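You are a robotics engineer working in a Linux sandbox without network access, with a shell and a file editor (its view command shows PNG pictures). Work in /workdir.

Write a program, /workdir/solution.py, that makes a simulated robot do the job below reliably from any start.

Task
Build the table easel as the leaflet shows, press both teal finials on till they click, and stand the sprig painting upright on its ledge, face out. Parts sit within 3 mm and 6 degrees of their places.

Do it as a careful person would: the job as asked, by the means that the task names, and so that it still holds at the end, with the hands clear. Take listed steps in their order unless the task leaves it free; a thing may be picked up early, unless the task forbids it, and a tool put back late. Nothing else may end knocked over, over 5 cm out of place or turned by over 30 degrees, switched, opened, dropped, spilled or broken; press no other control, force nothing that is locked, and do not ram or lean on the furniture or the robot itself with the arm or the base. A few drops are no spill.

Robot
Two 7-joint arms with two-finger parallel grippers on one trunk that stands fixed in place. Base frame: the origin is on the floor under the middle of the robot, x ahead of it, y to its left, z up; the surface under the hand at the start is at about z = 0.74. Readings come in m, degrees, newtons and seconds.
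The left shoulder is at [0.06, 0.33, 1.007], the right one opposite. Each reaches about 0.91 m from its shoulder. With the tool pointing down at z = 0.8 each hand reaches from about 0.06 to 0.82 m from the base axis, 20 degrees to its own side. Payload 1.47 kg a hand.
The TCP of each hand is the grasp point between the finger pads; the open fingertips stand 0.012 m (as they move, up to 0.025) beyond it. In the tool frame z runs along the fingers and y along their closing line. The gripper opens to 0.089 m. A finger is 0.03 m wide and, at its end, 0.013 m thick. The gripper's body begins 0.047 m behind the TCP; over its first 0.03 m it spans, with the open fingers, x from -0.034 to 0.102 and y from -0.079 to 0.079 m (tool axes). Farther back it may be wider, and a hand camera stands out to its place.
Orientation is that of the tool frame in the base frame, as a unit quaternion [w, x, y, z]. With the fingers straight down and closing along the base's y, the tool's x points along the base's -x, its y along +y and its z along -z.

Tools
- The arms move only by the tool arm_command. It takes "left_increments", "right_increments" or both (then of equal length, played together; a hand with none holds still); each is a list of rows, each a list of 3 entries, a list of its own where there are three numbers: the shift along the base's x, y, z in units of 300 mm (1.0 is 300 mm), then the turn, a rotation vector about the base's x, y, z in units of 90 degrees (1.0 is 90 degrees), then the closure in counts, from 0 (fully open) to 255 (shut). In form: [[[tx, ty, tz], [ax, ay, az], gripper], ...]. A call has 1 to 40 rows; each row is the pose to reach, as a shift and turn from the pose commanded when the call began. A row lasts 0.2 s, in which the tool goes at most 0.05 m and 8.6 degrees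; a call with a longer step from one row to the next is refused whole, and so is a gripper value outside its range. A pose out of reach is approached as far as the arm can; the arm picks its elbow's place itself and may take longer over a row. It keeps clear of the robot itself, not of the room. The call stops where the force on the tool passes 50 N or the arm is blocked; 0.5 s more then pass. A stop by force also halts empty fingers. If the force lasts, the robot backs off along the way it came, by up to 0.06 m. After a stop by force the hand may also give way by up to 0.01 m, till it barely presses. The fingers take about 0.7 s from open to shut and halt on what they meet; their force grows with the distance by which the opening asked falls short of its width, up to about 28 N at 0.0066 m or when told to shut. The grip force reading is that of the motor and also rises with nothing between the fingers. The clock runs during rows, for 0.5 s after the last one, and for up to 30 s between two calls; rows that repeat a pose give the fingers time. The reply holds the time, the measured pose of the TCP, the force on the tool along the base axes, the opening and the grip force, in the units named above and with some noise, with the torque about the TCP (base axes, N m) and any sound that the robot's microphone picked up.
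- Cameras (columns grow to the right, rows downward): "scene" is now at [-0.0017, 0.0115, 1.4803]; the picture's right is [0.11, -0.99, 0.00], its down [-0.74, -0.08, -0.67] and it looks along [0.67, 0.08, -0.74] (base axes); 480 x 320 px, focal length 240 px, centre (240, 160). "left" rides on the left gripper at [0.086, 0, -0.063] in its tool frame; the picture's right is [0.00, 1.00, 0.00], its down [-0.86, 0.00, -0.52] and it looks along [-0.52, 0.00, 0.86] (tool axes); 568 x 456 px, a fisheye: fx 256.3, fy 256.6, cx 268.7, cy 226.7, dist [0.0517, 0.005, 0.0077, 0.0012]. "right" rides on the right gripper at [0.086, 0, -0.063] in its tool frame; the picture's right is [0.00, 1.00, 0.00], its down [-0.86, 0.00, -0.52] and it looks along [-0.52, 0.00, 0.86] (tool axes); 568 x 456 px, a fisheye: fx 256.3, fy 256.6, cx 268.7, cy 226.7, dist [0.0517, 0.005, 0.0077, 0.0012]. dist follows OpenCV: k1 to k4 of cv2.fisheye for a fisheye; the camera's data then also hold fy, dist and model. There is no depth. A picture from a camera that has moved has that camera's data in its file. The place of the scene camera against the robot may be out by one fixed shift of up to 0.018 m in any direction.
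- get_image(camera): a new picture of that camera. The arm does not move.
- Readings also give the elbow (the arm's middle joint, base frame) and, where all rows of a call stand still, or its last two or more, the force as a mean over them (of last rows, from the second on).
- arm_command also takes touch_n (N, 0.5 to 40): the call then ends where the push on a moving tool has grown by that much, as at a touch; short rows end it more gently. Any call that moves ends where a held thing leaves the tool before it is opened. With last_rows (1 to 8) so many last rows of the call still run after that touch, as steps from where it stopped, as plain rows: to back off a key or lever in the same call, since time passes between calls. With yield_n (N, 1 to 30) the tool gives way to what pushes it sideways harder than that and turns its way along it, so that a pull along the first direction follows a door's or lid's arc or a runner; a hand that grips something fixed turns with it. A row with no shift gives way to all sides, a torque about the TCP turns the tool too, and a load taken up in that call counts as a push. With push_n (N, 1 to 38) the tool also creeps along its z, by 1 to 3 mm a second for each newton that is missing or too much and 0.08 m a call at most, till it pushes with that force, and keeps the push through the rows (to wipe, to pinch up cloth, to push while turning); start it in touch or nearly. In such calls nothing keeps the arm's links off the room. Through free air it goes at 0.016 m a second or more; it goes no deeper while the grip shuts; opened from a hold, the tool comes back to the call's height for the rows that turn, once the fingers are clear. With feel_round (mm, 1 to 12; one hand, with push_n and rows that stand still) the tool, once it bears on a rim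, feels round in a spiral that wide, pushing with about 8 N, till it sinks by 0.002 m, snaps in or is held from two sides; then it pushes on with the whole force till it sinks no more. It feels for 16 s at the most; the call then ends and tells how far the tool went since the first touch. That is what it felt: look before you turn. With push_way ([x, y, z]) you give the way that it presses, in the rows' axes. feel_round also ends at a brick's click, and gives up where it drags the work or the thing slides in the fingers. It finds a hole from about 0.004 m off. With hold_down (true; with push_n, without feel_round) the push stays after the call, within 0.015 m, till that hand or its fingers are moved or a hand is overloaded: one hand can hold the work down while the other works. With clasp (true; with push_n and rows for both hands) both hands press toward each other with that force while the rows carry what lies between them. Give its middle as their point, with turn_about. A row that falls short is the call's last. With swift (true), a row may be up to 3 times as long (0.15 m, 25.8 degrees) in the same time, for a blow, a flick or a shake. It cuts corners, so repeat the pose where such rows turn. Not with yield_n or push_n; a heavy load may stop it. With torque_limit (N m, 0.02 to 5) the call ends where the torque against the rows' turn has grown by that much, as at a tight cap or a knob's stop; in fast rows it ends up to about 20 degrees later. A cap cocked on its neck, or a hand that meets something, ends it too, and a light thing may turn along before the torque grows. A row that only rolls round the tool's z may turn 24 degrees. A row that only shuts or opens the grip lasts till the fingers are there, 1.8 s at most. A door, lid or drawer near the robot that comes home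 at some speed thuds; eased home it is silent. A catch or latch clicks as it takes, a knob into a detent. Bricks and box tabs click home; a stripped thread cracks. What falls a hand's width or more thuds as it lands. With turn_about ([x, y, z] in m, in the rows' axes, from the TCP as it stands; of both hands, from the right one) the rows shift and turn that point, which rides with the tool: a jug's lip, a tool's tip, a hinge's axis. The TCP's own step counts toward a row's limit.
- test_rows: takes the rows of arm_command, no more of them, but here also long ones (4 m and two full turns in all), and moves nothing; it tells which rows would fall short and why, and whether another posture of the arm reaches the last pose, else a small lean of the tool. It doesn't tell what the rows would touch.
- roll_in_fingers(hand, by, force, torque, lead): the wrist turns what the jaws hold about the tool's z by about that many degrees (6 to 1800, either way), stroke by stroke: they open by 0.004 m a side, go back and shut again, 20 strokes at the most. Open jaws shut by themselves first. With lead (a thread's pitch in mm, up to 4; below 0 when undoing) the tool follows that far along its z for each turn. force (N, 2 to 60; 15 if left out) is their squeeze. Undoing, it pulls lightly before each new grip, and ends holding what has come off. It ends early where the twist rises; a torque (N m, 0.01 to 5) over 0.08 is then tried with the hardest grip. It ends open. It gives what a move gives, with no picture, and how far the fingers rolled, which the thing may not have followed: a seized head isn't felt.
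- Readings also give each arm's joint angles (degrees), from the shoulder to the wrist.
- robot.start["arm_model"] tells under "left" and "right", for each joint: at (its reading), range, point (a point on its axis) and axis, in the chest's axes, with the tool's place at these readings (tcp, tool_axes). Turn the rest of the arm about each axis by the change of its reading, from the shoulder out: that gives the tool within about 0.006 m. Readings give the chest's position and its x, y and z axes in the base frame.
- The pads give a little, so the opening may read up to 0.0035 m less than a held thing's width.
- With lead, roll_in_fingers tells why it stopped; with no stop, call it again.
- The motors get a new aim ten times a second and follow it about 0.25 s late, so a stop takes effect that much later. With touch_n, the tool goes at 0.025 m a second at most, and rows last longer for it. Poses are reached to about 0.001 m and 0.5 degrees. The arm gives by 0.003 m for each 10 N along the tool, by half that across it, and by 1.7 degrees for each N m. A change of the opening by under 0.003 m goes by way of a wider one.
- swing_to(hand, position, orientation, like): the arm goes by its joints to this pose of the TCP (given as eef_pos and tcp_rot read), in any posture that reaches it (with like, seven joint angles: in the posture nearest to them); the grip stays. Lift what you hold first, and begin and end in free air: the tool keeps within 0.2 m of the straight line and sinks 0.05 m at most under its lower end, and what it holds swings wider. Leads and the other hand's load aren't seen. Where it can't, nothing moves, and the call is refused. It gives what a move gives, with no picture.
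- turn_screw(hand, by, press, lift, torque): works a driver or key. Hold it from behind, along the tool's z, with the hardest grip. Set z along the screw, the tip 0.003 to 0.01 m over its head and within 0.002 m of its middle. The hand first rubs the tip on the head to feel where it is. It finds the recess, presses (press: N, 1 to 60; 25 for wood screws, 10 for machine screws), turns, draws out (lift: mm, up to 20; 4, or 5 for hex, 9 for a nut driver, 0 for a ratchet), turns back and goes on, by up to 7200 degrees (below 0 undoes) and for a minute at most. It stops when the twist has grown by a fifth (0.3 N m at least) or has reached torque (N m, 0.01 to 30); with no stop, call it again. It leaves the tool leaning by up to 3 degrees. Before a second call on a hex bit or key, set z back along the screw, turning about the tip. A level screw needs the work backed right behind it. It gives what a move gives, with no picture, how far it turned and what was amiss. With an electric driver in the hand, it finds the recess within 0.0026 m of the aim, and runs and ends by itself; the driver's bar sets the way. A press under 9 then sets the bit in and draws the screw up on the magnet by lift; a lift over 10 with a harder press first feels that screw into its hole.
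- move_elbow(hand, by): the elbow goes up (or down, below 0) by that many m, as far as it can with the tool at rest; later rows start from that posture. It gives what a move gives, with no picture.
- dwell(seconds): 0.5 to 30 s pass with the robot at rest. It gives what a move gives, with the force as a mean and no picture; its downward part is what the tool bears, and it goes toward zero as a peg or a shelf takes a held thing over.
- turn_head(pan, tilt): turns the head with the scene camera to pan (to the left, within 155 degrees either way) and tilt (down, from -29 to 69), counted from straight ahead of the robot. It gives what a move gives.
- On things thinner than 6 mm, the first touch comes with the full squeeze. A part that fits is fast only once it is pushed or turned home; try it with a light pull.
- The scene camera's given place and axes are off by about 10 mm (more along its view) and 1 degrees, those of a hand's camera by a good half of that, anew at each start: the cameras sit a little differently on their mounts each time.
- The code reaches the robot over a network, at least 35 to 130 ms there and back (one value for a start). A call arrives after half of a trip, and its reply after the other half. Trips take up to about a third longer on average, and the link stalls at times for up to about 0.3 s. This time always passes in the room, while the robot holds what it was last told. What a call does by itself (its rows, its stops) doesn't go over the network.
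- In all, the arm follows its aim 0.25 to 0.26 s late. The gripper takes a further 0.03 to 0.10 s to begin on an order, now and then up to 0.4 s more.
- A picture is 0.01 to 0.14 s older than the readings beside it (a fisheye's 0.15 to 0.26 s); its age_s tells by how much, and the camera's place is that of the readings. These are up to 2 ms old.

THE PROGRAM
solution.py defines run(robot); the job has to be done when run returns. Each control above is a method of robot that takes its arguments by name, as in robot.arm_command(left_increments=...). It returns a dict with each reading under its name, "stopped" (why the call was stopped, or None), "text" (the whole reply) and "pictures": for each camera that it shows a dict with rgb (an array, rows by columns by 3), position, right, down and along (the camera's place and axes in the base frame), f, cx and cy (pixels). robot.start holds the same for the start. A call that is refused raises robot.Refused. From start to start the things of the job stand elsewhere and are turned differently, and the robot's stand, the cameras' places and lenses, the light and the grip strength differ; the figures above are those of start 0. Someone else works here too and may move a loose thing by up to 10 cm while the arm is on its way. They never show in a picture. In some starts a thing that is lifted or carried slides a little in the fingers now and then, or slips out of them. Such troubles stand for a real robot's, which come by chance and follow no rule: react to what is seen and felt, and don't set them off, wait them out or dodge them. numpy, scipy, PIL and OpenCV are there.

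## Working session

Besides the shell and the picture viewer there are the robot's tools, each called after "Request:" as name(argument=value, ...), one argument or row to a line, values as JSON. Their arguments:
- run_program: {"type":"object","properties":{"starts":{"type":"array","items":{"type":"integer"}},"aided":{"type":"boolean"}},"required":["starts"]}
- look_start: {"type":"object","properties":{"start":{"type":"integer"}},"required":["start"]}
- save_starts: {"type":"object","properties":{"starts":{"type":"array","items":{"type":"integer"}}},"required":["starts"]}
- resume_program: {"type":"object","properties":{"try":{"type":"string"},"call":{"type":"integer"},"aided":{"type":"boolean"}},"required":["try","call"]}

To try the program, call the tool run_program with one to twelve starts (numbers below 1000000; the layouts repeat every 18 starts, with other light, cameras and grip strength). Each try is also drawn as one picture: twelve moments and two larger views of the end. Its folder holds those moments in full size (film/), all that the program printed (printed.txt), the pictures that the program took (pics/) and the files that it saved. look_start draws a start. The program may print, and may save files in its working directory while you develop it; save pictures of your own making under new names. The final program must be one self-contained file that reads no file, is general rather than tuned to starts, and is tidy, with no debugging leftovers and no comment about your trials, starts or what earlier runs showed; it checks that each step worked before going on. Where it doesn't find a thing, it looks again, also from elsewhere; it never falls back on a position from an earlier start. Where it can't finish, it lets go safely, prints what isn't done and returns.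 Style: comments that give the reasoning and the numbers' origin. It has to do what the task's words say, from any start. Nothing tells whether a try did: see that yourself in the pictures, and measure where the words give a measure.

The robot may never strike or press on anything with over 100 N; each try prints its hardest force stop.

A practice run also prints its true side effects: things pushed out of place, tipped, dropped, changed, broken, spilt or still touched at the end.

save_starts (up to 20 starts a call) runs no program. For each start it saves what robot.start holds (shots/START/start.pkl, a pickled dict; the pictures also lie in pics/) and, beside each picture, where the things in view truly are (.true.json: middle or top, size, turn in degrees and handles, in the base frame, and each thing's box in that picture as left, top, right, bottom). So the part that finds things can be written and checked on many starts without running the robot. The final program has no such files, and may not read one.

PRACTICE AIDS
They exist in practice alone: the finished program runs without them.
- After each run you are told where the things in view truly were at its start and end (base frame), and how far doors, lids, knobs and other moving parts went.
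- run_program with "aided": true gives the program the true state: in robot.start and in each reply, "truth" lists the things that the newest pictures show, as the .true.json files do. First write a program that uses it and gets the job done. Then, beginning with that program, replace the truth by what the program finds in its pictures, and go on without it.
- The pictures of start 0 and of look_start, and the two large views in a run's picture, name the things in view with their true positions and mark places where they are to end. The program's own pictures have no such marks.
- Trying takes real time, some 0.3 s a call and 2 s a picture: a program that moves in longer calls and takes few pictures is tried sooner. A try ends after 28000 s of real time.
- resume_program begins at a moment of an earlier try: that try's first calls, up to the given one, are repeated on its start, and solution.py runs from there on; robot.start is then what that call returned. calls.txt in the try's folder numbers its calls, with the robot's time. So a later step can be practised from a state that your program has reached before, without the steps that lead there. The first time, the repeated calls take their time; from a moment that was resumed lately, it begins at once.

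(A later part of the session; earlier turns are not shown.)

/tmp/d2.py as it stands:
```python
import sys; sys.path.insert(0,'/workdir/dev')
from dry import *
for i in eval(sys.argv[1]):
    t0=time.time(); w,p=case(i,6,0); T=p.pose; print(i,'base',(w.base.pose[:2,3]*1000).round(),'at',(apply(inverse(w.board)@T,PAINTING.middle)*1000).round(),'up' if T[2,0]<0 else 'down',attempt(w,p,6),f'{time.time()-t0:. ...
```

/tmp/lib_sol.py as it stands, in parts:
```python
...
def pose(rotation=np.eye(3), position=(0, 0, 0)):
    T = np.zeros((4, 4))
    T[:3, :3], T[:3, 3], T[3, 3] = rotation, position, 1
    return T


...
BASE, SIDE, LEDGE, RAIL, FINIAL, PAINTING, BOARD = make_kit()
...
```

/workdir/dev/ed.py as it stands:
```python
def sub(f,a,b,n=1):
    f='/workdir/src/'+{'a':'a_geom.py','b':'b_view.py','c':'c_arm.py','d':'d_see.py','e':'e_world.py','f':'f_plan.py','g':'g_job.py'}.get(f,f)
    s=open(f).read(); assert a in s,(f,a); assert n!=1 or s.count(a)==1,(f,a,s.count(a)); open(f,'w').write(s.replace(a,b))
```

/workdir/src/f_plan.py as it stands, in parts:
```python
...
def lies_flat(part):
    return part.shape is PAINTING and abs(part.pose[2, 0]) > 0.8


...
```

```bash
cd /workdir; cat src/e_world.py; cat dev/dry.py
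```

```text
# ---------------------------------------------------------------- what is where

class Step:
    """A step of the leaflet: a kind of part, where on the base it is set, and from how far (mm) over that it engages."""

    def __init__(self, name, shape, foot, entry):
        self.name, self.shape, self.entry = name, shape, entry * MM
        self.place = self.final = shift(np.array(foot) * MM)
        if shape is PAINTING:
            # It is set down on its front bottom edge, leaning forward so that the hand clears the rail,
            # and then tipped back about its rear bottom edge until it meets the sides' slope.
            self.final = self.place @ shift(5.5 * MM, 0, 0) @ turn(Y, 18.6) @ shift(-6 * MM, 0, 0)
            self.place = self.place @ shift(-5 * MM, 0, 0) @ turn(Y, -6) @ shift(5 * MM, 0, 0)


PAINTING_FOOT = (TOE_PEG[0] + LEDGE_LIP + 7.5, 0, TOE_PEG[2] + LEDGE_FLOOR)   # 1.5 mm clear of the lip
STEPS = [Step("left side", SIDE, (0, SPAN, 0), 12), Step("right side", SIDE, (0, -SPAN, 0), 12),
         Step("ledge", LEDGE, TOE_PEG, 9.5), Step("rail", RAIL, TOP_PEG, 20),
         Step("left finial", FINIAL, np.add(TOP_PEG, (0, SPAN, RAIL_THICK)), 8),
         Step("right finial", FINIAL, np.add(TOP_PEG, (0, -SPAN, RAIL_THICK)), 8),
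         Step("painting", PAINTING, PAINTING_FOOT, 9)]


def resting(shape, rotation):
    """A part turned by rotation, with its middle over the origin and its lowest point at z = 0."""
    T = rotation @ shift(-shape.middle)
    return shift(0, 0, -apply(T, shape.corners)[:, 2].min()) @ T


# The ways in which a part can lie on a level surface, as turns from upright; the odd angles are
# those of the faces of its convex hull.
RESTS = {shape: [resting(shape, turn(axis, angle)) for axis, angle in turns] for shape, turns in {
    BASE: [(Y, 0)],
    SIDE: [(X, 90), (X, -90)],
    LEDGE: [(Y, 0), (Y, -90), (Y, 90), (Y, 155.8)],
    RAIL: [(Y, 0), (Y, 90)],
    FINIAL: [(Y, 0), (Y, 79.5), (Y, 180)],
    PAINTING: [(Y, 0), (Y, 90)]}.items()}

# From some rests (by their number) no grasp leads to upright. The part is then turned that way some
# 15 degrees past its tipping point and let go, high enough (mm) for the leaning fingers.
TIPPED = {(shape, number): shift(0, 0, height * MM) @ resting(shape, turn(Y, angle)) for shape, number, angle, height in
          [(LEDGE, 1, -45, 3), (LEDGE, 2, 45, 3), (LEDGE, 3, 233, 12), (RAIL, 1, 47, 8), (FINIAL, 2, 125, 9)]}

# Turns that leave a part looking and working the same.
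SYMMETRIES = {shape: [np.eye(4)] for shape in RESTS}
SYMMETRIES[FINIAL] = [turn(Z, angle) for angle in range(0, 360, 15)]
SYMMETRIES[RAIL] += [about(RAIL.middle, turn(axis, 180)) for axis in (X, Y, Z)]

# Turns that leave the painting's shape the same, and spots all over its sheet, to tell those apart by.
FLIPS = [about((0.5 * MM, 0, 51 * MM), turn(X, roll) @ turn(Z, half)) for roll in (0, 90, -90, 180) for half in (0, 180)]
SHEET = np.array([(-6, y, 51 + z) for y in range(-42, 43, 6) for z in range(-42, 43, 6)]) * MM

# What redness() gives for each part's colour under any of the lights; it tells the ledge from the rail.
TINTS = {BASE: (0.12, 0.42), SIDE: (0.14, 0.42), LEDGE: (0.32, 0.7), RAIL: (0.06, 0.25),
         FINIAL: (-0.9, -0.1), PAINTING: (0.02, 0.35)}

BEARS = {SIDE: (LEDGE, RAIL), LEDGE: (PAINTING,), RAIL: (FINIAL,), PAINTING: ()}
BLOCK_DEPTHS = {SIDE: 12 * MM, PAINTING: 18 * MM}   # how deep these stand in their blocks

FOUND = 0.52   # a part that is there has a support of 0.6 to 0.9, a chance match less than 0.45


def misfit(shape, T, goal):
    """By how far (m) and how much (degrees) a part is off a goal, whichever of its like ways round it is."""
    degrees = min(angle_between(T, goal @ S) for S in SYMMETRIES[shape])
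    if shape is FINIAL:
        degrees = tilt(inverse(goal) @ T)
    return np.linalg.norm(apply(T, shape.middle) - apply(goal, shape.middle)), degrees


def rest_number(shape, T):
    """Which of its rests a part's pose is nearest to."""
    return int(np.argmin([min(tilt(T @ S @ inverse(rest)) for S in SYMMETRIES[shape]) for rest in RESTS[shape]]))


class Part:
    """A piece of the kit. It has no pose while it is lost or held; once built in, it has a step and a seat."""

    def __init__(self, shape, home=None):
        self.shape, self.name, self.home = shape, shape.name, home   # home: where on the board it is kept
        self.pose = self.last = None
        self.step = self.seat = None   # the seat is its pose on the base
        self.sure = False              # whether it is known which way round it lies
        self.held = False
        self.failures = collections.Counter()   # for each arm and grasp, how often that led to trouble


class World:
    """The board and the parts, as last seen."""

    def __init__(self, board):
        self.base = Part(BASE, shift(-60 * MM, 0, 18 * MM))
        self.board = self.table = board   # the table's frame is where the board lay at first
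        self.parts = [self.base, *(Part(SIDE, T) for T in SIDE_BLOCKS), Part(PAINTING, PAINTING_BLOCK),
                      Part(RAIL), Part(LEDGE), Part(FINIAL), Part(FINIAL)]
        self.painting, self.picture = self.parts[3], None   # the picture is its hues as it stood in its block

    def slabs(self):
        return [BOARD_SLAB.moved(self.board), TABLE_SLAB.moved(self.table)]

    def bodies(self, *but):
        return [solid for part in self.parts if part.pose is not None and part not in but
                for solid in part.shape.at(part.pose)]

    def solids(self, *but):
        """All that stands on the table and the board, but the given parts."""
        return BOARD.at(self.board) + self.bodies(*but)

    def ground(self, points):
        """The points, let down onto the table, the board or the base."""
        points = np.array(points, float)
        points[..., 2] = self.board[2, 3] - 6 * MM
        for T, half in ((self.board, (0.16, 0.39)), (self.base.pose, (0.06, 0.08))):
            if T is not None:
                points[(np.abs(apply(inverse(T), points)[..., :2]) < half).all(-1), 2] = T[2, 3]
        return points

    def obstacles(self, *but):
        """All that a moving hand must keep off, also the room in which a lost part may be standing."""
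        unknown = [box((-120, 120), (-120, 120), (0, np.ptp(part.shape.corners[:, 2]) / MM + 20))
                   .moved(shift(self.ground(part.last[:3, 3]))) for part in self.lost() if part.last is not None]
        return self.solids(*but) + self.slabs() + unknown

    def built(self):
        return [part for part in self.parts if part.seat is not None]

    def open_steps(self):
        return [step for step in STEPS if all(part.step is not step for part in self.parts)]

    def lost(self):
        return [part for part in self.parts if part.pose is None and part.seat is None and not part.held]

    def put(self, part, T):
        """Note a pose, or with None that the part is lost; what is built on the base moves with it."""
        if T is None:
            part.last, part.sure = part.last if part.pose is None else part.pose, False
        part.pose = T
        if part is self.base:
            for other in self.built():
                other.pose = None if T is None else T @ other.seat

    def whole(self, part):
        """The shape to look for, and what else stands about: the base goes with all that is built on it."""
        members = self.built() if part is self.base else []
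        return part.shape.joined([(other.shape, other.seat) for other in members]), self.solids(part, *members)

    def follow_board(self, views, spread):
        """Measure the board anew, within about spread mm of where it was. False if it is not there."""
        fit = locate(BOARD, self.board, views, self.bodies(), (spread, 0.7 * spread, 0.7, 0.1, 0.1, spread / 14))
        if fit.support > FOUND - 0.1:
            self.board = level(fit.pose[:3, 3], heading(fit.pose))
        return fit.support > FOUND - 0.1

    def follow(self, part, views, screens=()):
        """Measure a part anew near where it was. False if it is not there."""
        shape, others = self.whole(part)
        fit = track(shape, part.pose, views, others + list(screens),
                    (0.7, 0.7, 0.3, 0.1, 0.1, 0.5), (6, 6, 0.3, 0.1, 0.1, 5))
        if fit.support < FOUND - 0.07:
            return False
        self.put(part, fit.pose)
        return True

    def adopt(self, part, step, T):
        """Count a part as built in if it is within the task's bounds, less the error of measuring."""
        seat = step.final
        if part.shape is PAINTING:   # it may stand anywhere along the ledge for now
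            seat = shift(0, np.clip(apply(inverse(self.base.pose) @ T, PAINTING.middle)[1], -0.02, 0.02), 0) @ seat
        offset, degrees = misfit(part.shape, T, self.base.pose @ seat)
        if offset > 2.5 * MM or degrees > 4.5:
            return False
        part.step, part.seat, part.pose = step, seat, self.base.pose @ seat
        return True

    def review(self, views, parts, strike=False):
        """Whether the pictures show built parts in their places. With strike, those that are not count as loose."""
        well = True
        for part in sorted(parts, key=lambda part: -STEPS.index(part.step)):
            fit = track(part.shape, part.pose, views, self.solids(part),
                        (0.7, 0.7, 0.7, 0.5, 0.5, 0.7), (3, 3, 4, 3, 3, 3))
            if fit.support > FOUND - 0.1 and self.adopt(part, part.step, fit.pose):
                continue
            well = False
            # What bears others, or has clicked on, cannot be taken up again without taking them along.
            bound = part.shape is FINIAL or any(other.shape in BEARS[part.shape] for other in self.built())
            if strike and fit.count > 40 and (fit.support < 0.3 or fit.support > FOUND and not bound):
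                part.step = part.seat = None
                self.put(part, fit.pose if fit.support > FOUND else None)
        return well

    def blocks(self, shape):
        """The poses in which parts of a kind stand in their blocks."""
        turns = FLIPS if shape is PAINTING else (np.eye(4), turn(Z, 180))
        return [self.board @ part.home @ T for part in self.parts if part.shape is shape for T in turns]

    def elbow_room(self, spot, solids):
        """How far a spot on the ground is from tall things and from the table's edge; 0.13 m is all that a hand needs."""
        brink = apply(inverse(self.table), spot)[0] - TABLE_FRONT * MM
        return min(clearance(spot + np.outer((0.06, 0.1, 0.14, 0.18), Z), solids, 0.13), brink + 0.02)

    def stages(self, part, near, rests):
        """Poses at which a part could be put down for a while, in its block or in one of the rests; handy ones first."""
        shape, solids = part.shape, self.solids(part)
        if shape in BLOCK_DEPTHS:
            yield from sorted((T for T in self.blocks(shape) if clearance(apply(T, shape.skin), self.bodies(part)) > 0),
                              key=lambda T: distance(T, near))
        ways = []
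        for rest, yaw in itertools.product(rests, range(0, 360, 45)):
            if all(misfit(shape, turn(Z, yaw) @ rest, way)[1] > 20 for way, _ in ways):
                ways.append((turn(Z, yaw) @ rest, []))
        spots = apply(self.board, ground_grid((-0.135, -0.36), (0.14, 0.37), 0.03).reshape(-1, 3))
        middle = apply(near, shape.middle)
        for spot in sorted(spots, key=lambda spot: 0.25 * np.linalg.norm(spot - middle) - self.elbow_room(spot, solids)):
            for way, offered in ways:
                if all(np.linalg.norm(spot - old) > 0.08 for old in offered):
                    skin = apply(shift(spot) @ way, shape.skin)
                    if np.ptp(self.ground(skin)[:, 2]) < MM and clearance(skin, solids) >= 0.025:
                        offered.append(spot)
                        yield shift(spot) @ way

    def escapes(self, part):
        """Level pushes (way, length) that nothing stands against, those that bring a part most into the open first."""
        skin, solids, options = apply(part.pose, part.shape.skin), self.solids(part), []
        touching = min(clearance(skin, solids), 0) - 1.5 * MM
        for way in (self.board[:3, :3] @ turn(Z, yaw)[:3, 0] for yaw in range(0, 360, 30)):
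            for length in np.arange(0.01, 0.125, 0.01):
                middle = apply(inverse(self.board), skin.mean(0) + way * length)
                if clearance(skin + way * length, solids) < touching:
                    break
                if length > 0.025 and np.all(np.abs(middle[:2]) < (0.13, 0.36)):
                    shadow = self.ground(skin + way * length) * (1, 1, 0) + (self.board[2, 3] + 6 * MM) * Z
                    room = np.min([solid.gap(shadow) for solid in solids], axis=0)
                    options.append((np.minimum(room, 0.035).mean() + 0.3 * min(room.min(), 0.03) - 0.03 * length
                                    + 0.2 * self.elbow_room(shadow.mean(0), solids), way, length))
        return [option[1:] for option in sorted(options, key=lambda option: -option[0])]

    def slides(self):
        """Pushes along its edges (way, length) that start the flat painting on a course of up to three to the
        table's front edge, with its pose at the end; short and roomy courses first."""
        step, T, solids = 0.01, self.painting.pose, self.solids(self.painting)
        skin, middle = apply(T, PAINTING.skin), apply(T, PAINTING.middle)
        axes, touching = unit(T[:3, 1:3].T * (1, 1, 0)), min(clearance(skin, solids), 4 * MM) - 1.5 * MM

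        @functools.cache
        def survey(*cell):
            offset = step * np.array(cell) @ axes
            x, y, _ = apply(inverse(self.table), middle + offset)
            inside = x - TABLE_FRONT * MM   # at 20 to 30 mm a finger fits under it, and it is still safe from falling
            room = clearance(skin + offset, solids, 0.015)
            return (np.inf if room < touching or inside < 0.019 or abs(y) > 0.37 else 1 + 400 * (0.015 - room)), inside < 0.03

        courses, ends = {}, [(0, (0, 0), None, None)]
        for _ in range(3):
            starts, ends = ends, {}
            for cost, origin, first, last in starts:
                for way in ((1, 0), (-1, 0), (0, 1), (0, -1)):
                    fingers = middle + (step * np.array(origin) - 0.072 * np.array(way)) @ axes + np.outer((0, 0.04), Z)
                    if first and (np.dot(way, last) or clearance(fingers, solids) < 0.018):
                        continue
                    total = cost + 15
                    for count in range(1, 60):
                        cell = (origin[0] + count * way[0], origin[1] + count * way[1])
                        effort, arrived = survey(*cell)
                        total += effort
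                        if total == np.inf:
                            break
                        push = first or (way, count)
                        if arrived and total < courses.get((push[0], cell), (np.inf,))[0]:
< truncated lines 270-285 >
...         whole = len(part.shape.outline(apply(inverse(part.pose), view.eye))[0])
                if fit.count > 0.7 * whole and fit.support < 0.35:
                    self.put(part, None)

    def judge(self, part, guess, views, propped=False):
        """Fit a part near a guess; the support is marked down for a wrong colour or a place that is taken."""
        shape, others = self.whole(part)
        spread = (7, 7, 8, 12, 12, 6) if propped else (4, 4, 1, 0.3, 0.3, 15 if part.shape is FINIAL else 3)
        fit = locate(shape, guess, views, others, spread)
        low, high = TINTS[part.shape]
        tint = redness(part.shape, fit.pose, views, others)
        fit.support -= 3 * max(low - tint, tint - high, 0) + 0.05 * propped   # a freer fit finds more by chance
        sunk = np.min([solid.gap(apply(fit.pose, part.shape.skin)) for solid in others + self.slabs()], axis=0)
        if (sunk < -3 * MM).mean() > 0.15 or fit.count < 30:
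            fit.support = 0
        return fit

    def settled(self, shape, T):
        """The pose made exactly level and set on the ground, if it is within measuring error of that."""
        for rest in RESTS[shape]:
            up = (T @ inverse(rest))[:3, 2]
            if shape is FINIAL:   # round: only the slope of its axis counts, and its y is taken level
                axis = T[:3, 2]
                if abs(tilt(T) - tilt(rest)) > 9:
                    continue
                flat = level(apply(T, shape.middle), np.degrees(np.arctan2(axis[1], axis[0])))
            elif up[2] > np.cos(np.radians(2.5)):
                flat = level(apply(T, shape.middle), heading(T @ inverse(rest)))
            else:
                continue
            flat[:3, 3] = self.ground(flat[:3, 3])
            if abs(apply(flat @ rest, shape.middle)[2] - apply(T, shape.middle)[2]) < 2.5 * MM:
                return flat @ rest
        return T

    def variants(self, shape, T):
        """The other ways in which a part could lie at the same place, lengthwise as in T."""
        spot = self.ground(apply(T, shape.middle))
        if shape is FINIAL:
            upright, lying, head_down = RESTS[FINIAL]
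            return [shift(spot) @ way for way in [upright, head_down] + [turn(Z, yaw) @ lying for yaw in range(0, 360, 45)]]
        if shape in (LEDGE, RAIL):
            yaw = np.degrees(np.arctan2(-T[0, 1], T[1, 1]))
            return [level(spot, yaw + half) @ rest for rest in RESTS[shape] for half in (0, 180)[:1 + (shape is LEDGE)]]
        return []

    def confirm(self, part, guess, views):
        """Settle from close pictures just how a loose part lies. From afar a lip or a finial's foot hardly shows."""
        shape = part.shape
        propped = shape is not FINIAL and tilt(guess) > 1 and self.settled(shape, guess) is guess
        best = self.judge(part, guess, views, propped)
        others = [(T, False) for T in self.variants(shape, best.pose)]
        if propped and shape in (LEDGE, RAIL):
            others += [(best.pose @ about(shape.middle, turn(Y, roll) @ turn(Z, half)), True)
                       for roll in (0, 90, 180, 270) for half in (0, 180)]
        for T, aslant in others:
            if aslant != propped or np.any(np.array(misfit(shape, T, best.pose)) > (4 * MM, 25)):
                fit = self.judge(part, T, views, aslant)
                best = fit if fit.support > best.support + 0.01 else best
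        part.sure = best.support > FOUND
        if part.sure:
            T = self.settled(shape, best.pose)
            self.put(part, self.oriented(T, views) if shape is PAINTING else T)
        return part.sure

    def hues(self, T, views):
        """From yellow to purple, the hue at each spot of the painting's sheet; nan where no picture shows it."""
        spots, total, weights = apply(T, SHEET), 0, 0
        for view in views:
            weight = view.sees(spots, self.solids(self.painting)) * np.maximum(unit(spots - view.eye) @ T[:3, 0] - 0.2, 0)
            _, green, blue = view.sample(view.smooth, view.project(spots)[None])[0].T + 10
            total, weights = total + weight * np.log(green / blue), weights + weight
        return total / np.where(weights > 0, weights, np.nan)

    def oriented(self, T, views):
        """The painting's pose, turned as its picture shows. If only its plain back shows, it has likely fallen forward."""
        def likeness(T):
            pairs = np.array([self.hues(T, views), self.picture])
            pairs = pairs[:, ~np.isnan(pairs).any(0)]
            if pairs.shape[1] < len(SHEET) / 3:
                return 0.5 + 0.05 * (T[2, 2] - T[0, 2])
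            (seen, shared), (_, known) = np.cov(pairs)
            return shared / np.sqrt(known * max(seen, 0.1 * known))   # plain wood is like nothing

        return max((T @ flip for flip in FLIPS), key=likeness)

    def guesses(self, part, sweep):
        """Likely poses of a part anywhere in a sweep, the likeliest first."""
        if part.home is not None:
            yield self.board @ part.home
        if part.last is not None:   # it may have dropped straight into its place
            yield from (self.base.pose @ step.final for step in self.open_steps() if step.shape is part.shape)
        if part.shape is FINIAL:
            yield from itertools.chain(*zip(*(self.variants(FINIAL, shift(spot)) for spot in sweep.teal_spots(4))))
            return
        for rest in RESTS[part.shape]:
            for T in sweep.by_edges(part.shape, rest, 4):
                turned = about(apply(T, part.shape.middle), turn(Z, 180)) @ T
                if part is self.base:   # either way round it looks the same: the easel is to face the robot
                    yield min(T, turned, key=lambda T: angle_between(T, self.board))
                else:                   # from above, it hardly shows on which side the ledge's lip is
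                    yield from (T, turned)[:1 + (part.shape is LEDGE)]

    def tumbles(self, part, views):
        """Likely poses of a part that has fallen onto an edge or against something."""
        known = np.vstack([apply(self.board, BOARD.points)]
                          + [apply(other.pose, other.shape.points) for other in self.parts if other.pose is not None])
        taken = self.solids() + self.slabs()
        return poses_on_lines(part.shape, lines_in_space(views, known, taken)[:8], views, taken, 6)

    def search(self, parts, views, middle=None):
        """Look for lost parts in the pictures, all over the table or round a point."""
        centre, half = (self.board[:2, 3] - (0.05, 0), (0.26, 0.56)) if middle is None else (middle[:2], 0.2)
        sweep = Sweep(views, self.ground(ground_grid(centre - half, centre + half, Sweep.STEP)))
        for part in parts:
            fits, taken = [Fit(None)], self.solids(part)
            for T in self.guesses(part, sweep):
                if clearance(apply(T, [part.shape.middle]), taken) > -2 * MM:
                    fits.append(self.judge(part, T, views))
                if fits[-1].support > FOUND + 0.08:
                    break
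            else:
                aslant = [shift(0, 0, 6 * MM) @ fit.pose for fit in sorted(fits[1:], key=lambda fit: -fit.support)[:3]]
                aslant += [] if part.shape in (BASE, FINIAL) else self.tumbles(part, views)
                fits += [self.judge(part, T, views, propped=True) for T in aslant]
            best = max(fits, key=lambda fit: fit.support)
            if best.support > FOUND:
                self.put(part, self.settled(part.shape, best.pose))
                untouched = part.home is not None and part.last is None
                part.sure = untouched and distance(part.pose, self.board @ part.home) < 5 * MM

"""planner coverage without the simulator"""
from data import *
import json, lib_sol as S, collections
SH={'easel side':SIDE,'easel ledge':LEDGE,'easel top rail':RAIL,'sprig painting':PAINTING,'teal finial':FINIAL,'easel base':BASE}
def layout(i):
    th={}
    for f in glob.glob(f'/workdir/shots/{i}/pics/*.true.json'):
        for t in json.load(open(f))['things']: th[t['name'],tuple(t['centre'])]=t
    th=list(th.values()); p=[t for t in th if 'painting' in t['name']][0]['centre']
    w=World(shift(p[0]-0.075,p[1]+0.28,0.746)); w.base.pose=w.board@w.base.home; free=w.parts[1:]
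    for t in sorted(th,key=lambda t:-t['centre'][1]):
        if t['name'] in SH and 'base' not in t['name']:
            q=[p for p in free if p.shape is SH[t['name']]][0]; free.remove(q); q.pose=level(t['centre'],t['yaw']+90)@shift(-q.shape.middle); q.sure=True
    return w
def heightmap(w,part):
    solids=w.solids(part)
    def h(P):
        z=w.ground(P)[:,2]; z[apply(inverse(w.table),P)[:,0]<-0.21]=0
        for s in solids:
            m=((P[:,:2]>s.low[:2])&(P[:,:2]<s.high[:2])).all(1)
            if m.any():
                n=s.planes; num=-(P[m,:2]@n[:,:2].T+n[:,3]); up=n[:,2]>1e-6; dn=n[:,2]<-1e-6; fl=~up&~dn
                top=(num[:,up]/n[up,2]).min(1); bot=(num[:,dn]/n[dn,2]).max(1); ok=(top>=bot)&(num[:,fl]>=0).all(1)
                zz=z[m]; zz[ok]=np.maximum(zz[ok],top[ok]); z[m]=zz
        return z
    return h
def drop(w,part,T):
    """settle from pose T: lowest middle over small tilts"""
    h=heightmap(w,part); sk=np.vstack([s.skin(3*MM) for s in part.shape.solids]); com=sk.mean(0); c=apply(T,com)
    def at(a):
        P=shift(c)@turn(np.r_[a,0],1)@shift(-c)@T; pts=apply(P,sk); return shift(0,0,(h(pts)-pts[:,2]).max())@P
    a=np.zeros(2); best=apply(at(a),com)[2]
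    for step in (4,2,1,.4):
        for _ in range(10):
            o=[(apply(at(a+step*np.array([np.cos(k),np.sin(k)])),com)[2],k) for k in np.arange(12)*np.pi/6]; z,k=min(o)
            if z>best-1e-5: break
            best=z; a=a+step*np.array([np.cos(k),np.sin(k)])
    P=at(a); return P if np.linalg.norm(a)<30 and apply(P,com)[2]<0.746+0.05 else None
class R:
    class Refused(Exception): pass
class Dry(Job):
    def __init__(s,w):
        r=R(); r.start=pickle.load(open('/workdir/shots/0/start.pkl','rb')); Job.__init__(s,r); s.world=w; s.log=[]
        for a in s.arms:
            a.aim=a.rest; a.travel=(lambda *p,a=a,**k:setattr(a,'aim',p[-1])); a.grip=(lambda o,a=a:s.readings.__setitem__(a.name+'_width',o)); a.look=lambda:None; a.twist=lambda:0
    def park(s,arm): arm.aim=arm.rest
    def straighten(s,arm): pass
    def grasp(s,part,hold):
        s.go(hold.arm,hold.outside); hold.arm.aim=hold.tool; s.log+=[f'-scoop{angle_between(hold.part_pose,part.pose):.0f}{hold.arm.name[0]}']*(len(hold.lead_in)>1); hold.arm.grip(hold.grasp.width)
        s.world.put(part,None); s.load=Load(part,hold); part.held=True; s.log.append(f'pick{180-tilt(hold.tool):.0f}')
    def pick(s,part,hold): s.grasp(part,hold); hold.arm.aim=shift(0,0,LIFT)@hold.arm.aim
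    def lower(s,give,entry,on_base):
        s.go(give.arm,shift(0,0,entry+HOVER)@give.tool); give.arm.aim=give.tool; s.log.append(f'put{180-tilt(give.tool):.0f}'); return give
    def release(s,o,back):
        s.load.part.held=False; s.load=None; s.busy.grip(o); s.busy.aim=s.busy.aim@shift(0,0,-back)
    def press(s,step): pass
    def tip_back(s): pass
    def audit(s): pass
    def find(s,part):
        if part.pose is None: part.pose=s.true
        part.sure=True
World.follow=lambda *a:True; World.review=lambda *a,**k:True
def setup(i,k):
    w=layout(i)
    for step in STEPS[:k+1]:
        goal=w.base.pose@step.final; p=min((p for p in w.parts if p.shape is step.shape and p.step is None),key=lambda p:distance(p.pose,goal))
        if step is not STEPS[k]: w.adopt(p,step,goal)
    return w,p,goal
def case(i,k,seed):
    rng=np.random.default_rng([i,k,seed]); w,p,goal=setup(i,k)
    for _ in range(200):
        a,b=apply(p.pose,p.shape.middle),apply(goal,p.shape.middle); c=a+(b-a)*rng.random()+rng.normal(size=3)*(0.06 if p.shape is not LEDGE else 0.035)
        if apply(inverse(w.board),c)[0]<-0.17 or apply(inverse(w.board),c)[0]>0.15: continue
        rests=RESTS[p.shape] if p.shape is not PAINTING else [resting(PAINTING,turn(Y,a)) for a in (90,-90)]
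        if p.shape is SIDE: rests=rests+[resting(SIDE,turn(Y,a)) for a in (94.2,-111)]
        T=drop(w,p,level(c,rng.random()*360 if p.shape is not PAINTING else rng.normal()*15)@rests[rng.integers(len(rests))])
        if T is not None and not(p.shape is FINIAL and w.settled(FINIAL,T) is T): p.pose=w.settled(p.shape,T); p.sure=True; return w,p
def plot(w,size=1.0,extra=()):
    im=np.full((int(460*size),int(900*size),3),255,np.uint8)
    def px(P): q=apply(inverse(w.board),P); return np.c_[450-q[:,1]*1000,230-q[:,0]*1000]*size
    for sol,col in [(w.slabs()[1],(200,220,255))]+[(s,(150,150,150)) for s in BOARD.at(w.board)[:-1]]+[(s,(180,120,60) if p.seat is not None or p is w.base else (220,40,40)) for p in w.parts if p.pose is not None for s in p.shape.at(p.pose)]+[(s,(0,160,0)) for s in extra]:
        hull=cv2.convexHull(px(sol.corners).astype(np.int32)); cv2.fillPoly(im,[hull],col); cv2.polylines(im,[hull],True,(0,0,0))
    return im
def attempt(w,p,k):
    j=Dry(w)
    def push(hold,way,length):
        j.go(hold.arm,hold.tool@shift(0,0,-hold.back)); j.log.append(f'push{length*1000:.0f}')
        T=drop(w,p,shift(way*length)@p.pose)
        if T is None: raise Trouble('ends high')
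        j.true=w.settled(p.shape,T)
    j.push=push
    def set_down(give):
        Job.set_down(j,give)
        if p.pose is None and p.shape is PAINTING: j.true=give.part_pose
        elif p.pose is None:
            T=give.part_pose; n={(LEDGE,3):1,(FINIAL,2):1}.get((p.shape,j.was),0); c=w.ground(apply(T,p.shape.middle)); j.log.append('ttip')
            j.true=min((level(c,yaw)@RESTS[p.shape][n] for yaw in range(0,360,5)),key=lambda P:misfit(p.shape,P,T)[1])
    j.set_down=set_down
    try:
        for _ in range(11):
            if p.pose is None: j.find(p)
            j.was=rest_number(p.shape,p.pose)
            with contextlib.suppress(Cramped): j.do(STEPS[k])
            if STEPS[k] not in w.open_steps(): return 'ok',j.log
        return 'loop',j.log
    except Trouble as t: return str(t),j.log
if __name__=='__main__':
    ks=[int(c) for c in sys.argv[1]]; seeds=range(int(sys.argv[2])); ims=[]
    for k in ks:
        C=collections.Counter(); t0=time.time()
        for i in range(18):
            for seed in seeds:
                c=case(i,k,seed)
                if c is None: continue
                w,p=c; im=plot(w,0.4); T=p.pose; t1=time.time(); r,log=attempt(w,p,k); C[r if r!='ok' else 'ok '+''.join(x[1] for x in log if x[:3]!='put')]+=1
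                if r!='ok' or time.time()-t1>60:
                    print(' ',k,i,seed,r,log,(apply(T,p.shape.middle)*1000).round(),f'tilt {tilt(T):.0f} {time.time()-t1:.0f}s',flush=True); cv2.putText(im,f'{k} {i} {seed} t{tilt(T):.0f}',(2,14),0,0.5,(0,0,0)); ims.append(im)
        print(STEPS[k].name,dict(C),f'{time.time()-t0:.0f}s',flush=True)
    if ims: sheet('/tmp/dry%s.png'%sys.argv[1],ims[:24])
```

```bash
cd /workdir; cat dev/ed.py; sed -n 268,287p src/e_world.py; python3 - <<'E'
import sys; sys.path.insert(0,'dev')
from ed import sub
sub('f','return part.shape is PAINTING and abs(part.pose[2, 0]) > 0.8','return part.shape is PAINTING and bool(abs(part.pose[2, 0]) > 0.8)')
E
head -20 dev/data.py; (timeout 550 python3 /tmp/d2.py "range(0,18,2)" > /tmp/o1.txt 2>&1 & timeout 550 python3 /tmp/d2.py "range(1,18,2)" > /tmp/o2.txt 2>&1; wait); cat /tmp/o1.txt /tmp/o2.txt
```

```text
def sub(f,a,b,n=1):
    f='/workdir/src/'+{'a':'a_geom.py','b':'b_view.py','c':'c_arm.py','d':'d_see.py','e':'e_world.py','f':'f_plan.py','g':'g_job.py'}.get(f,f)
    s=open(f).read(); assert a in s,(f,a); assert n!=1 or s.count(a)==1,(f,a,s.count(a)); open(f,'w').write(s.replace(a,b))
                        push = first or (way, count)
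                        if arrived and total < courses.get((push[0], cell), (np.inf,))[0]:
                            courses[push[0], cell] = total, push[1]
                        if total < ends.get((cell, way, push[0]), (np.inf,))[0]:
                            ends[cell, way, push[0]] = total, cell, push, way
            ends = list(ends.values())
        for (way, cell), (_, count) in sorted(courses.items(), key=lambda course: course[1]):
            end = middle + step * np.array(cell) @ axes
            end[2] = self.table[2, 3] + 3 * MM
            flat = np.array([np.cross(*axes), axes[0], np.cross(np.cross(*axes), axes[0])])
            yield np.array(way) @ axes, step * count, pose(unit(flat).T, end) @ shift(-PAINTING.middle)

    def watch(self, view, *but):
        """Give up for lost the loose parts that a picture should show well and doesn't: someone moved them."""
        for part in self.parts[1:]:
            if part.pose is not None and part.seat is None and part not in but and distance(view.pose, part.pose) < 0.33:
                fit = locate(part.shape, part.pose, [view], self.solids(part), (0.7, 0.7, 0.3, 0.2, 0.2, 0.5))
                whole = len(part.shape.outline(apply(inverse(part.pose), view.eye))[0])
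                if fit.count > 0.7 * whole and fit.support < 0.35:
                    self.put(part, None)
import sys,pickle,glob,time,os
sys.path.insert(0,'/workdir')
import numpy as np
np.set_printoptions(precision=2,suppress=True,linewidth=170)
src=''.join(open(f).read() for f in sorted(glob.glob('/workdir/src/*.py')))
open('/tmp/lib_sol.py','w').write(src); sys.path.insert(0,'/tmp')
from lib_sol import *
LOGS=sorted(glob.glob('/workdir/runs/01[56]*/log.pkl'))
def views(f,cam,tag=None,mount=None):
    return [View(e['pic'],e['tool'],e['opening'] or FULL_OPENING,mount) for e in pickle.load(open(f,'rb')) if e['cam']==cam and tag in (None,e['tag'])]
def truth(f):
    out={}
    for e in pickle.load(open(f,'rb')):
        for t in e['truth'] or []:
            out[(t['name'],round(t['centre'][0],2),round(t['centre'][1],2))]=t
    return list(out.values())
def true_poses(f):
    out=[]
    for t in truth(f):
        c=np.array(t['centre']); n=t['name']
0 base [582. 100.] at [ -21. -146.   17.] up ('ok', ['push140', 'push20', '-scoop55r', 'pick48', 'put25', 'pick45', 'put45', 'pick45', 'put45', 'pick0', 'put6']) 37s
2 base [482. 150.] at [ 104. -183.    6.] up ('loop', ['push30', 'push30', 'push140', 'push140', 'push140', 'push140', 'push140', 'push20', '-scoop55l', 'pick47', 'put25', 'pick45', 'put45', 'pick45', 'put45']) 78s
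4 base [432. -50.] at [ -16. -163.   20.] down ('loop', ['push90', 'push30', 'push30', 'push30', 'push30', 'push30', 'push30', 'push30', 'push30', 'push30', 'push30']) 34s
6 base [482. 100.] at [ -52. -160.   19.] down ('ok', ['push20', 'push140', 'push30', 'push140', 'push140', 'push140', 'push140', 'push100', '-scoop55r', 'pick57', 'put45', 'pick0', 'put6']) 65s
8 base [432. 100.] at [  37. -221.   23.] down ('ok', ['-scoop35r', 'pick57', 'put45', 'pick0', 'put6']) 30s
10 base [532.  50.] at [ -15. -208.   21.] down ('ok', ['push140', 'push40', '-scoop55r', 'pick60', 'put45', 'pick0', 'put6']) 15s
12 base [482.  50.] at [  96. -268.   26.] down ('ok', ['-scoop55r', 'pick14', 'put0', 'pick0', 'put6']) 15s
14 base [582.   0.] at [ -14. -263.   14.] down ('ok', ['push70', 'push140', 'push20', '-scoop55r', 'pick43', 'put12', 'pick0', 'put6']) 20s
16 base [532.   0.] at [  16. -220.   25.] up ('ok', ['push140', 'push100', '-scoop55r', 'pick39', 'put0', 'pick45', 'put45', 'pick0', 'put6']) 30s
1 base [532. 100.] at [  28. -302.   20.] up ('ok', ['push140', 'push80', '-scoop45r', 'pick65', 'put45', 'pick45', 'put45', 'pick0', 'put6']) 29s
3 base [532. -50.] at [  33. -199.   15.] down ('the right arm has no clear way', ['push70', 'push30']) 15s
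5 base [532.   0.] at [  20. -174.   16.] up ('loop', ['push90', 'push140', 'push30', 'push30', 'push30', 'push30', 'push30', 'push30', 'push30', 'push30', 'push30']) 270s
7 base [532. 150.] at [ -14. -172.   21.] down ('ok', ['push140', 'push30', '-scoop45r', 'pick52', 'put0', 'pick0', 'put6']) 24s
9 base [482.   0.] at [   1. -136.   16.] down ('loop', ['push90', 'push30', 'push30', 'push30', 'push30', 'push30', 'push30', 'push30', 'push30', 'push30', 'push30']) 37s
11 base [432. 100.] at [  56. -279.   27.] down ('ok', ['-scoop55r', 'pick44', 'put45', 'pick45', 'put45', 'pick0', 'put6']) 29s
13 base [482. 100.] at [ -29. -208.   22.] up ('ok', ['push130', 'push140', 'push20', '-scoop55l', 'pick58', 'put45', 'pick45', 'put45', 'pick0', 'put6']) 42s
15 base [482. 150.] at [ -21. -317.    6.] down ('ok', ['push140', 'push30', '-scoop55r', 'pick43', 'put12', 'pick0', 'put6']) 16s
17 base [532. 150.] at [  75. -180.    6.] down ('loop', ['push30', 'push30', 'push30', 'push30', 'push30', 'push30', 'push30', 'push30', 'push30', 'push30', 'push30']) 40s
```

```bash
cd /workdir; cat dev/z_debug.py dev/z_inj.py dev/z_nat.py; cat dev/summ.py dev/dbg.py; ls runs | tail -20
```

```text
# ======== dev only
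import time as _t, pickle as _pk, traceback as _tb
np.set_printoptions(precision=1,suppress=True,linewidth=200)
_SH={'easel side':SIDE,'easel ledge':LEDGE,'easel top rail':RAIL,'sprig painting':PAINTING,'teal finial':FINIAL,'easel base':BASE}
_D=dict(t0=_t.time(),truth=None,n=0,log=[],job=None,calls=0)
def _p(*a): print(f"[{_t.time()-_D['t0']:.0f}s c{_D['calls']} p{_D['n']}]",*a,flush=True)
def _err(shape,T):
    c=[t for t in _D['truth'] or [] if _SH.get(t['name']) is shape]
    if not c: return ''
    m=apply(T,shape.middle); t=min(c,key=lambda t:np.linalg.norm(m-t['centre']))
    return f"err {(m-t['centre'])*1000} yaw {(heading(T)-t['yaw']-90+90)%180-90:.1f}"
_look=Arm.look
def look(self):
    v=_look(self); _D['truth']=self.readings.get('truth'); _D['n']+=1; v.n=_D['n']
    pic=dict(self.readings['pictures'][self.name]); pic['rgb']=cv2.imencode('.png',np.asarray(pic['rgb'],np.uint8))[1]
    w=_D['job'].world; l=_D['job'].load
    _D['log'].append(dict(n=v.n,cam=self.name,pic=pic,tool=v.tool,opening=v.opening,truth=_D['truth'],board=w.board,parts=[(p.name,p.pose,p.seat) for p in w.parts],load=l and (l.part.name,l.pose)))
    return v
Arm.look=look
def _wrap(cls,name,before=None,after=None):
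    f=getattr(cls,name) if cls else globals()[name]
    def g(*a,**k):
        if before: before(*a,**k)
        r=f(*a,**k)
        if after: after(r,*a,**k)
        return r
    setattr(cls,name,g) if cls else globals().__setitem__(name,g)
_track=track
def track(shape,guess,views,others,near,far,frame=None):
    r=_track(shape,guess,views,others,near,far,frame)
    d=apply(r.pose,shape.middle)-apply(guess,shape.middle); rot=rotation_between(guess,r.pose)
    if frame is not None: d=d@frame[:3,:3]; rot=rot@frame[:3,:3]
    _p(f"    track {shape.name}{' in hand' if frame is not None else ''} s={r.support:.2f} n={r.count} d={d*1000} r={rot}",_err(shape,r.pose)); return r
_wrap(None,'calibrate',after=lambda r,*a:_p('calibrated',round(r[1],2)))
_wrap(World,'search',after=lambda r,w,parts,*a:_p('  search',*[f"\n      {p.name} "+('LOST' if p.pose is None else f"{p.pose[:3,3]*1000} tilt {tilt(p.pose):.0f} {_err(p.shape,p.pose)}") for p in parts]))
_J=[]
_wrap(World,'judge',after=lambda r,w,p,*a,**k:_J.append(f"{r.support:.2f}"))
_wrap(World,'confirm',before=lambda *a:_J.clear(),after=lambda r,w,p,*a:_p('  confirm',p.name,r,' '.join(_J),*([f'tilt {tilt(p.pose):.0f} head {heading(p.pose):.0f}',_err(p.shape,p.pose)] if r else [])))
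_wrap(Job,'do',before=lambda j,s:_p('STEP',s.name))
_wrap(Job,'grasp',before=lambda j,p,h:_p(f"  pick {p.name} {h.arm.name} at {h.tool[:3,3]*1000} lean {180-tilt(h.tool):.0f} roll {np.degrees(h.arm.chain.roll(h.tool)):.0f} grasp {h.grasp.pose[:3,3]*1000} open {h.opening*1000:.0f} cost {h.cost:.1f}"),
      after=lambda r,j,p,h:_p(f"  gripped w={h.arm.opening*1000:.1f} dq={np.degrees(h.arm.joints-h.arm.chain.natural(h.arm.tool,False)).round() if h.arm.chain.natural(h.arm.tool,False) is not None else None}"))
for _n in ('recover','let_go','audit','set_down','regrasp','tip_back','press','release','find','dislodge','push','centre'): _wrap(Job,_n,before=lambda j,*a,_n=_n,**k:_p('  '+_n))
def _felt(r,a,target,force,**k):
    l=_D['job'].load
    if r or force!=6: _p(f"    feel {force}N -> {r} short by {(a.tool[:3,3]-target[:3,3])*1000} F={a.reading('ft_force')} {a.heard}")
_wrap(Arm,'feel',after=_felt)
def _note(reply,a,*args,**k):
    if reply.get('stopped') and 'as much as was asked' not in reply['stopped']: _p('    STOPPED',reply['stopped'],a.tool[:3,3]*1000)
    for line in reply['text'].splitlines():
        if line.startswith('heard'): _p('    '+line)
    f=a.reading('ft_force')
    if np.linalg.norm(f)>12: _p('    FORCE',f)
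_wrap(Arm,'call',after=_note)
_wrap(Job,'__init__',after=lambda r,j,*a:_D.update(job=j))
class _R:
    def __init__(s,r): s._r=r
    def __getattr__(s,n):
        f=getattr(s._r,n)
        if n in('start','Refused'): return f
        def g(*a,**k):
            _D['calls']+=1
            if _t.time()-_D['t0']>_D.get('cap',1500): raise KeyboardInterrupt('dev time cap')
            return f(*a,**k)
        return g
def _restore(job,run,n):
    import glob
    d=_pk.load(open(glob.glob(f'/workdir/runs/{run}*/dbg.pkl')[0],'rb')); e=[e for e in d['log'] if e['n']==n][0]
    for a in job.arms: a.mount=d['mounts'][a.name]
    w=job.world=World(e['board'])
    for p,(name,T,seat) in zip(w.parts,e['parts']):
        p.pose,p.seat,p.sure=T,seat,p.home is not None
        if seat is not None: p.step=min((s for s in STEPS if s.shape is p.shape),key=lambda s:distance(s.final,seat))
def _peek(tag,name='painting'):
    j=_D['job']; r=j.robot.get_image(camera=j.busy.name)
    _p('   PEEK',tag,[(t['centre'],t['yaw'],t.get('tilt')) for t in r['truth'] if name in t['name']],'tool',j.busy.tool[:3,3]*1000,'aim',j.busy.aim[:3,3]*1000,f'w {j.busy.opening*1000:.1f}')
def _truths():
    return '; '.join(f"{t['name'][-6:]} {np.round(np.array(t['centre'])*1000)} y{t['yaw']:.0f} t{t['tilt']}" for t in _D['truth'] or [] if t['name'] in _SH)
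_wrap(Job,'audit',after=lambda r,j:_p('   truth:',_truths()))
# ---- injected drops
_rng=np.random.default_rng()
_D['drops']={}
_go=Job.go
def go(self,arm,goal):
    l=self.load
    if l and _D['drops'].get(l.part.name,0)>_rng.random() and not hasattr(l.part,'dropped'):
        l.part.dropped=True
        rows=along([arm.aim,*self.way_to(arm,goal)],0.03,7.5)[-36:]
        k=int(_rng.integers(1,len(rows)+1)); rows=(rows+rows[-1:]*3)[:k+3]; wide=int(255*(1-(l.width+0.006)/FULL_OPENING))
        _p(f'INJECT drop of {l.part.name} at row {k}/{len(rows)}',apply(rows[k-1]@l.pose,l.part.shape.middle)*1000)
        inc=[[((T[:3,3]-arm.aim[:3,3])/0.3).tolist(),(rotation_between(arm.aim,T)/90).tolist(),255 if i<k else wide] for i,T in enumerate(rows)]
        rep=arm.call('arm_command',**{arm.name+'_increments':inc}); arm.aim=arm.tool if rep['stopped'] else rows[-1]; arm.play([arm.aim]*3)
        raise Trouble('injected drop')
    _go(self,arm,goal)
Job.go=go
_run=run
def run(robot):
    import io,sys,contextlib as cl
    real=sys.stdout; f=open('log.txt','w')
    class Tee:
        def write(s,x):
            f.write(x); f.flush()
            if any(k in x for k in ('Trying','Stopped:','Not done','is built','INJECT','Error','end, clock')): real.write(x[-110:].strip()+'\n')
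        def flush(s): pass
    with cl.redirect_stdout(Tee()):
        try: _run(_R(robot))
        except BaseException: print(_tb.format_exc())
        _p('end, clock',_D['job'].readings['clock'])
    f.close()
    _pk.dump(dict(log=_D['log'],mounts={a.name:a.mount for a in _D['job'].arms}),open('dbg.pkl','wb'))
_D['cap']=2700
if _rng.random()<0.6: _D['drops']=dict(side=0.35,ledge=0.5,rail=0.5,finial=0.35)
_D['cap']=2700
import sys,glob,re
for d in sorted(glob.glob(f'/workdir/runs/{sys.argv[1]}_start*')):
    L=open(d+'/log.txt').read().splitlines(); print('==',d.split('/')[-1])
    step=''
    for l in L:
        if 'STEP' in l: step=l.split('STEP')[1]
        m=re.search(r'in hand s=(\S+) n=\d+ d=\[(.*?)\] r=\[(.*?)\]',l)
        slid=m and (max(abs(float(x)) for x in m.group(2).split())>2.5 or float(m.group(1))<0.55)
        e=re.search(r'track .* err \[(.*?)\]',l); bad=e and max(abs(float(x)) for x in e.group(1).split())>2.2 and 'finial' not in l
        if slid or bad or re.search(r'Trying|INJECT|let_go|Stopped|Not done|is built|end, clock|FORCE|LOST|Error|Interrupt|thud$|dislodge|centre|regrasp|set_down',l) and 'feel' not in l: print('  ',step,'|',re.sub(r'\s+',' ',l)[:150])
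from data import *
class Log:
    def __init__(s,run):
        f=glob.glob(f'/workdir/runs/{run}*/dbg.pkl')[0]; d=pickle.load(open(f,'rb')); s.mounts=d['mounts']; s.e={e['n']:e for e in d['log']}
    def view(s,n):
        e=s.e[n]; pic=dict(e['pic']); pic['rgb']=cv2.imdecode(pic['rgb'],cv2.IMREAD_COLOR)
        return View(pic,e['tool'],e['opening'],s.mounts[e['cam']])
    def world(s,n):
        e=s.e[n]; w=World(e['board'])
        for p,(name,T,seat) in zip(w.parts,e['parts']): p.pose,p.seat=T,seat
        return w
    def truth(s,n,name): return [t for t in s.e[n]['truth'] or [] if name in t['name']]
026_start21
027_start21
028_start1
029_start1
030_start1
031_start30
031_start31
031_start32
031_start33
031_start34
031_start35
031_start36
031_start37
032_start33
032_start37
033_start33
033_start37
034_start33
034_start37
035_start33
```

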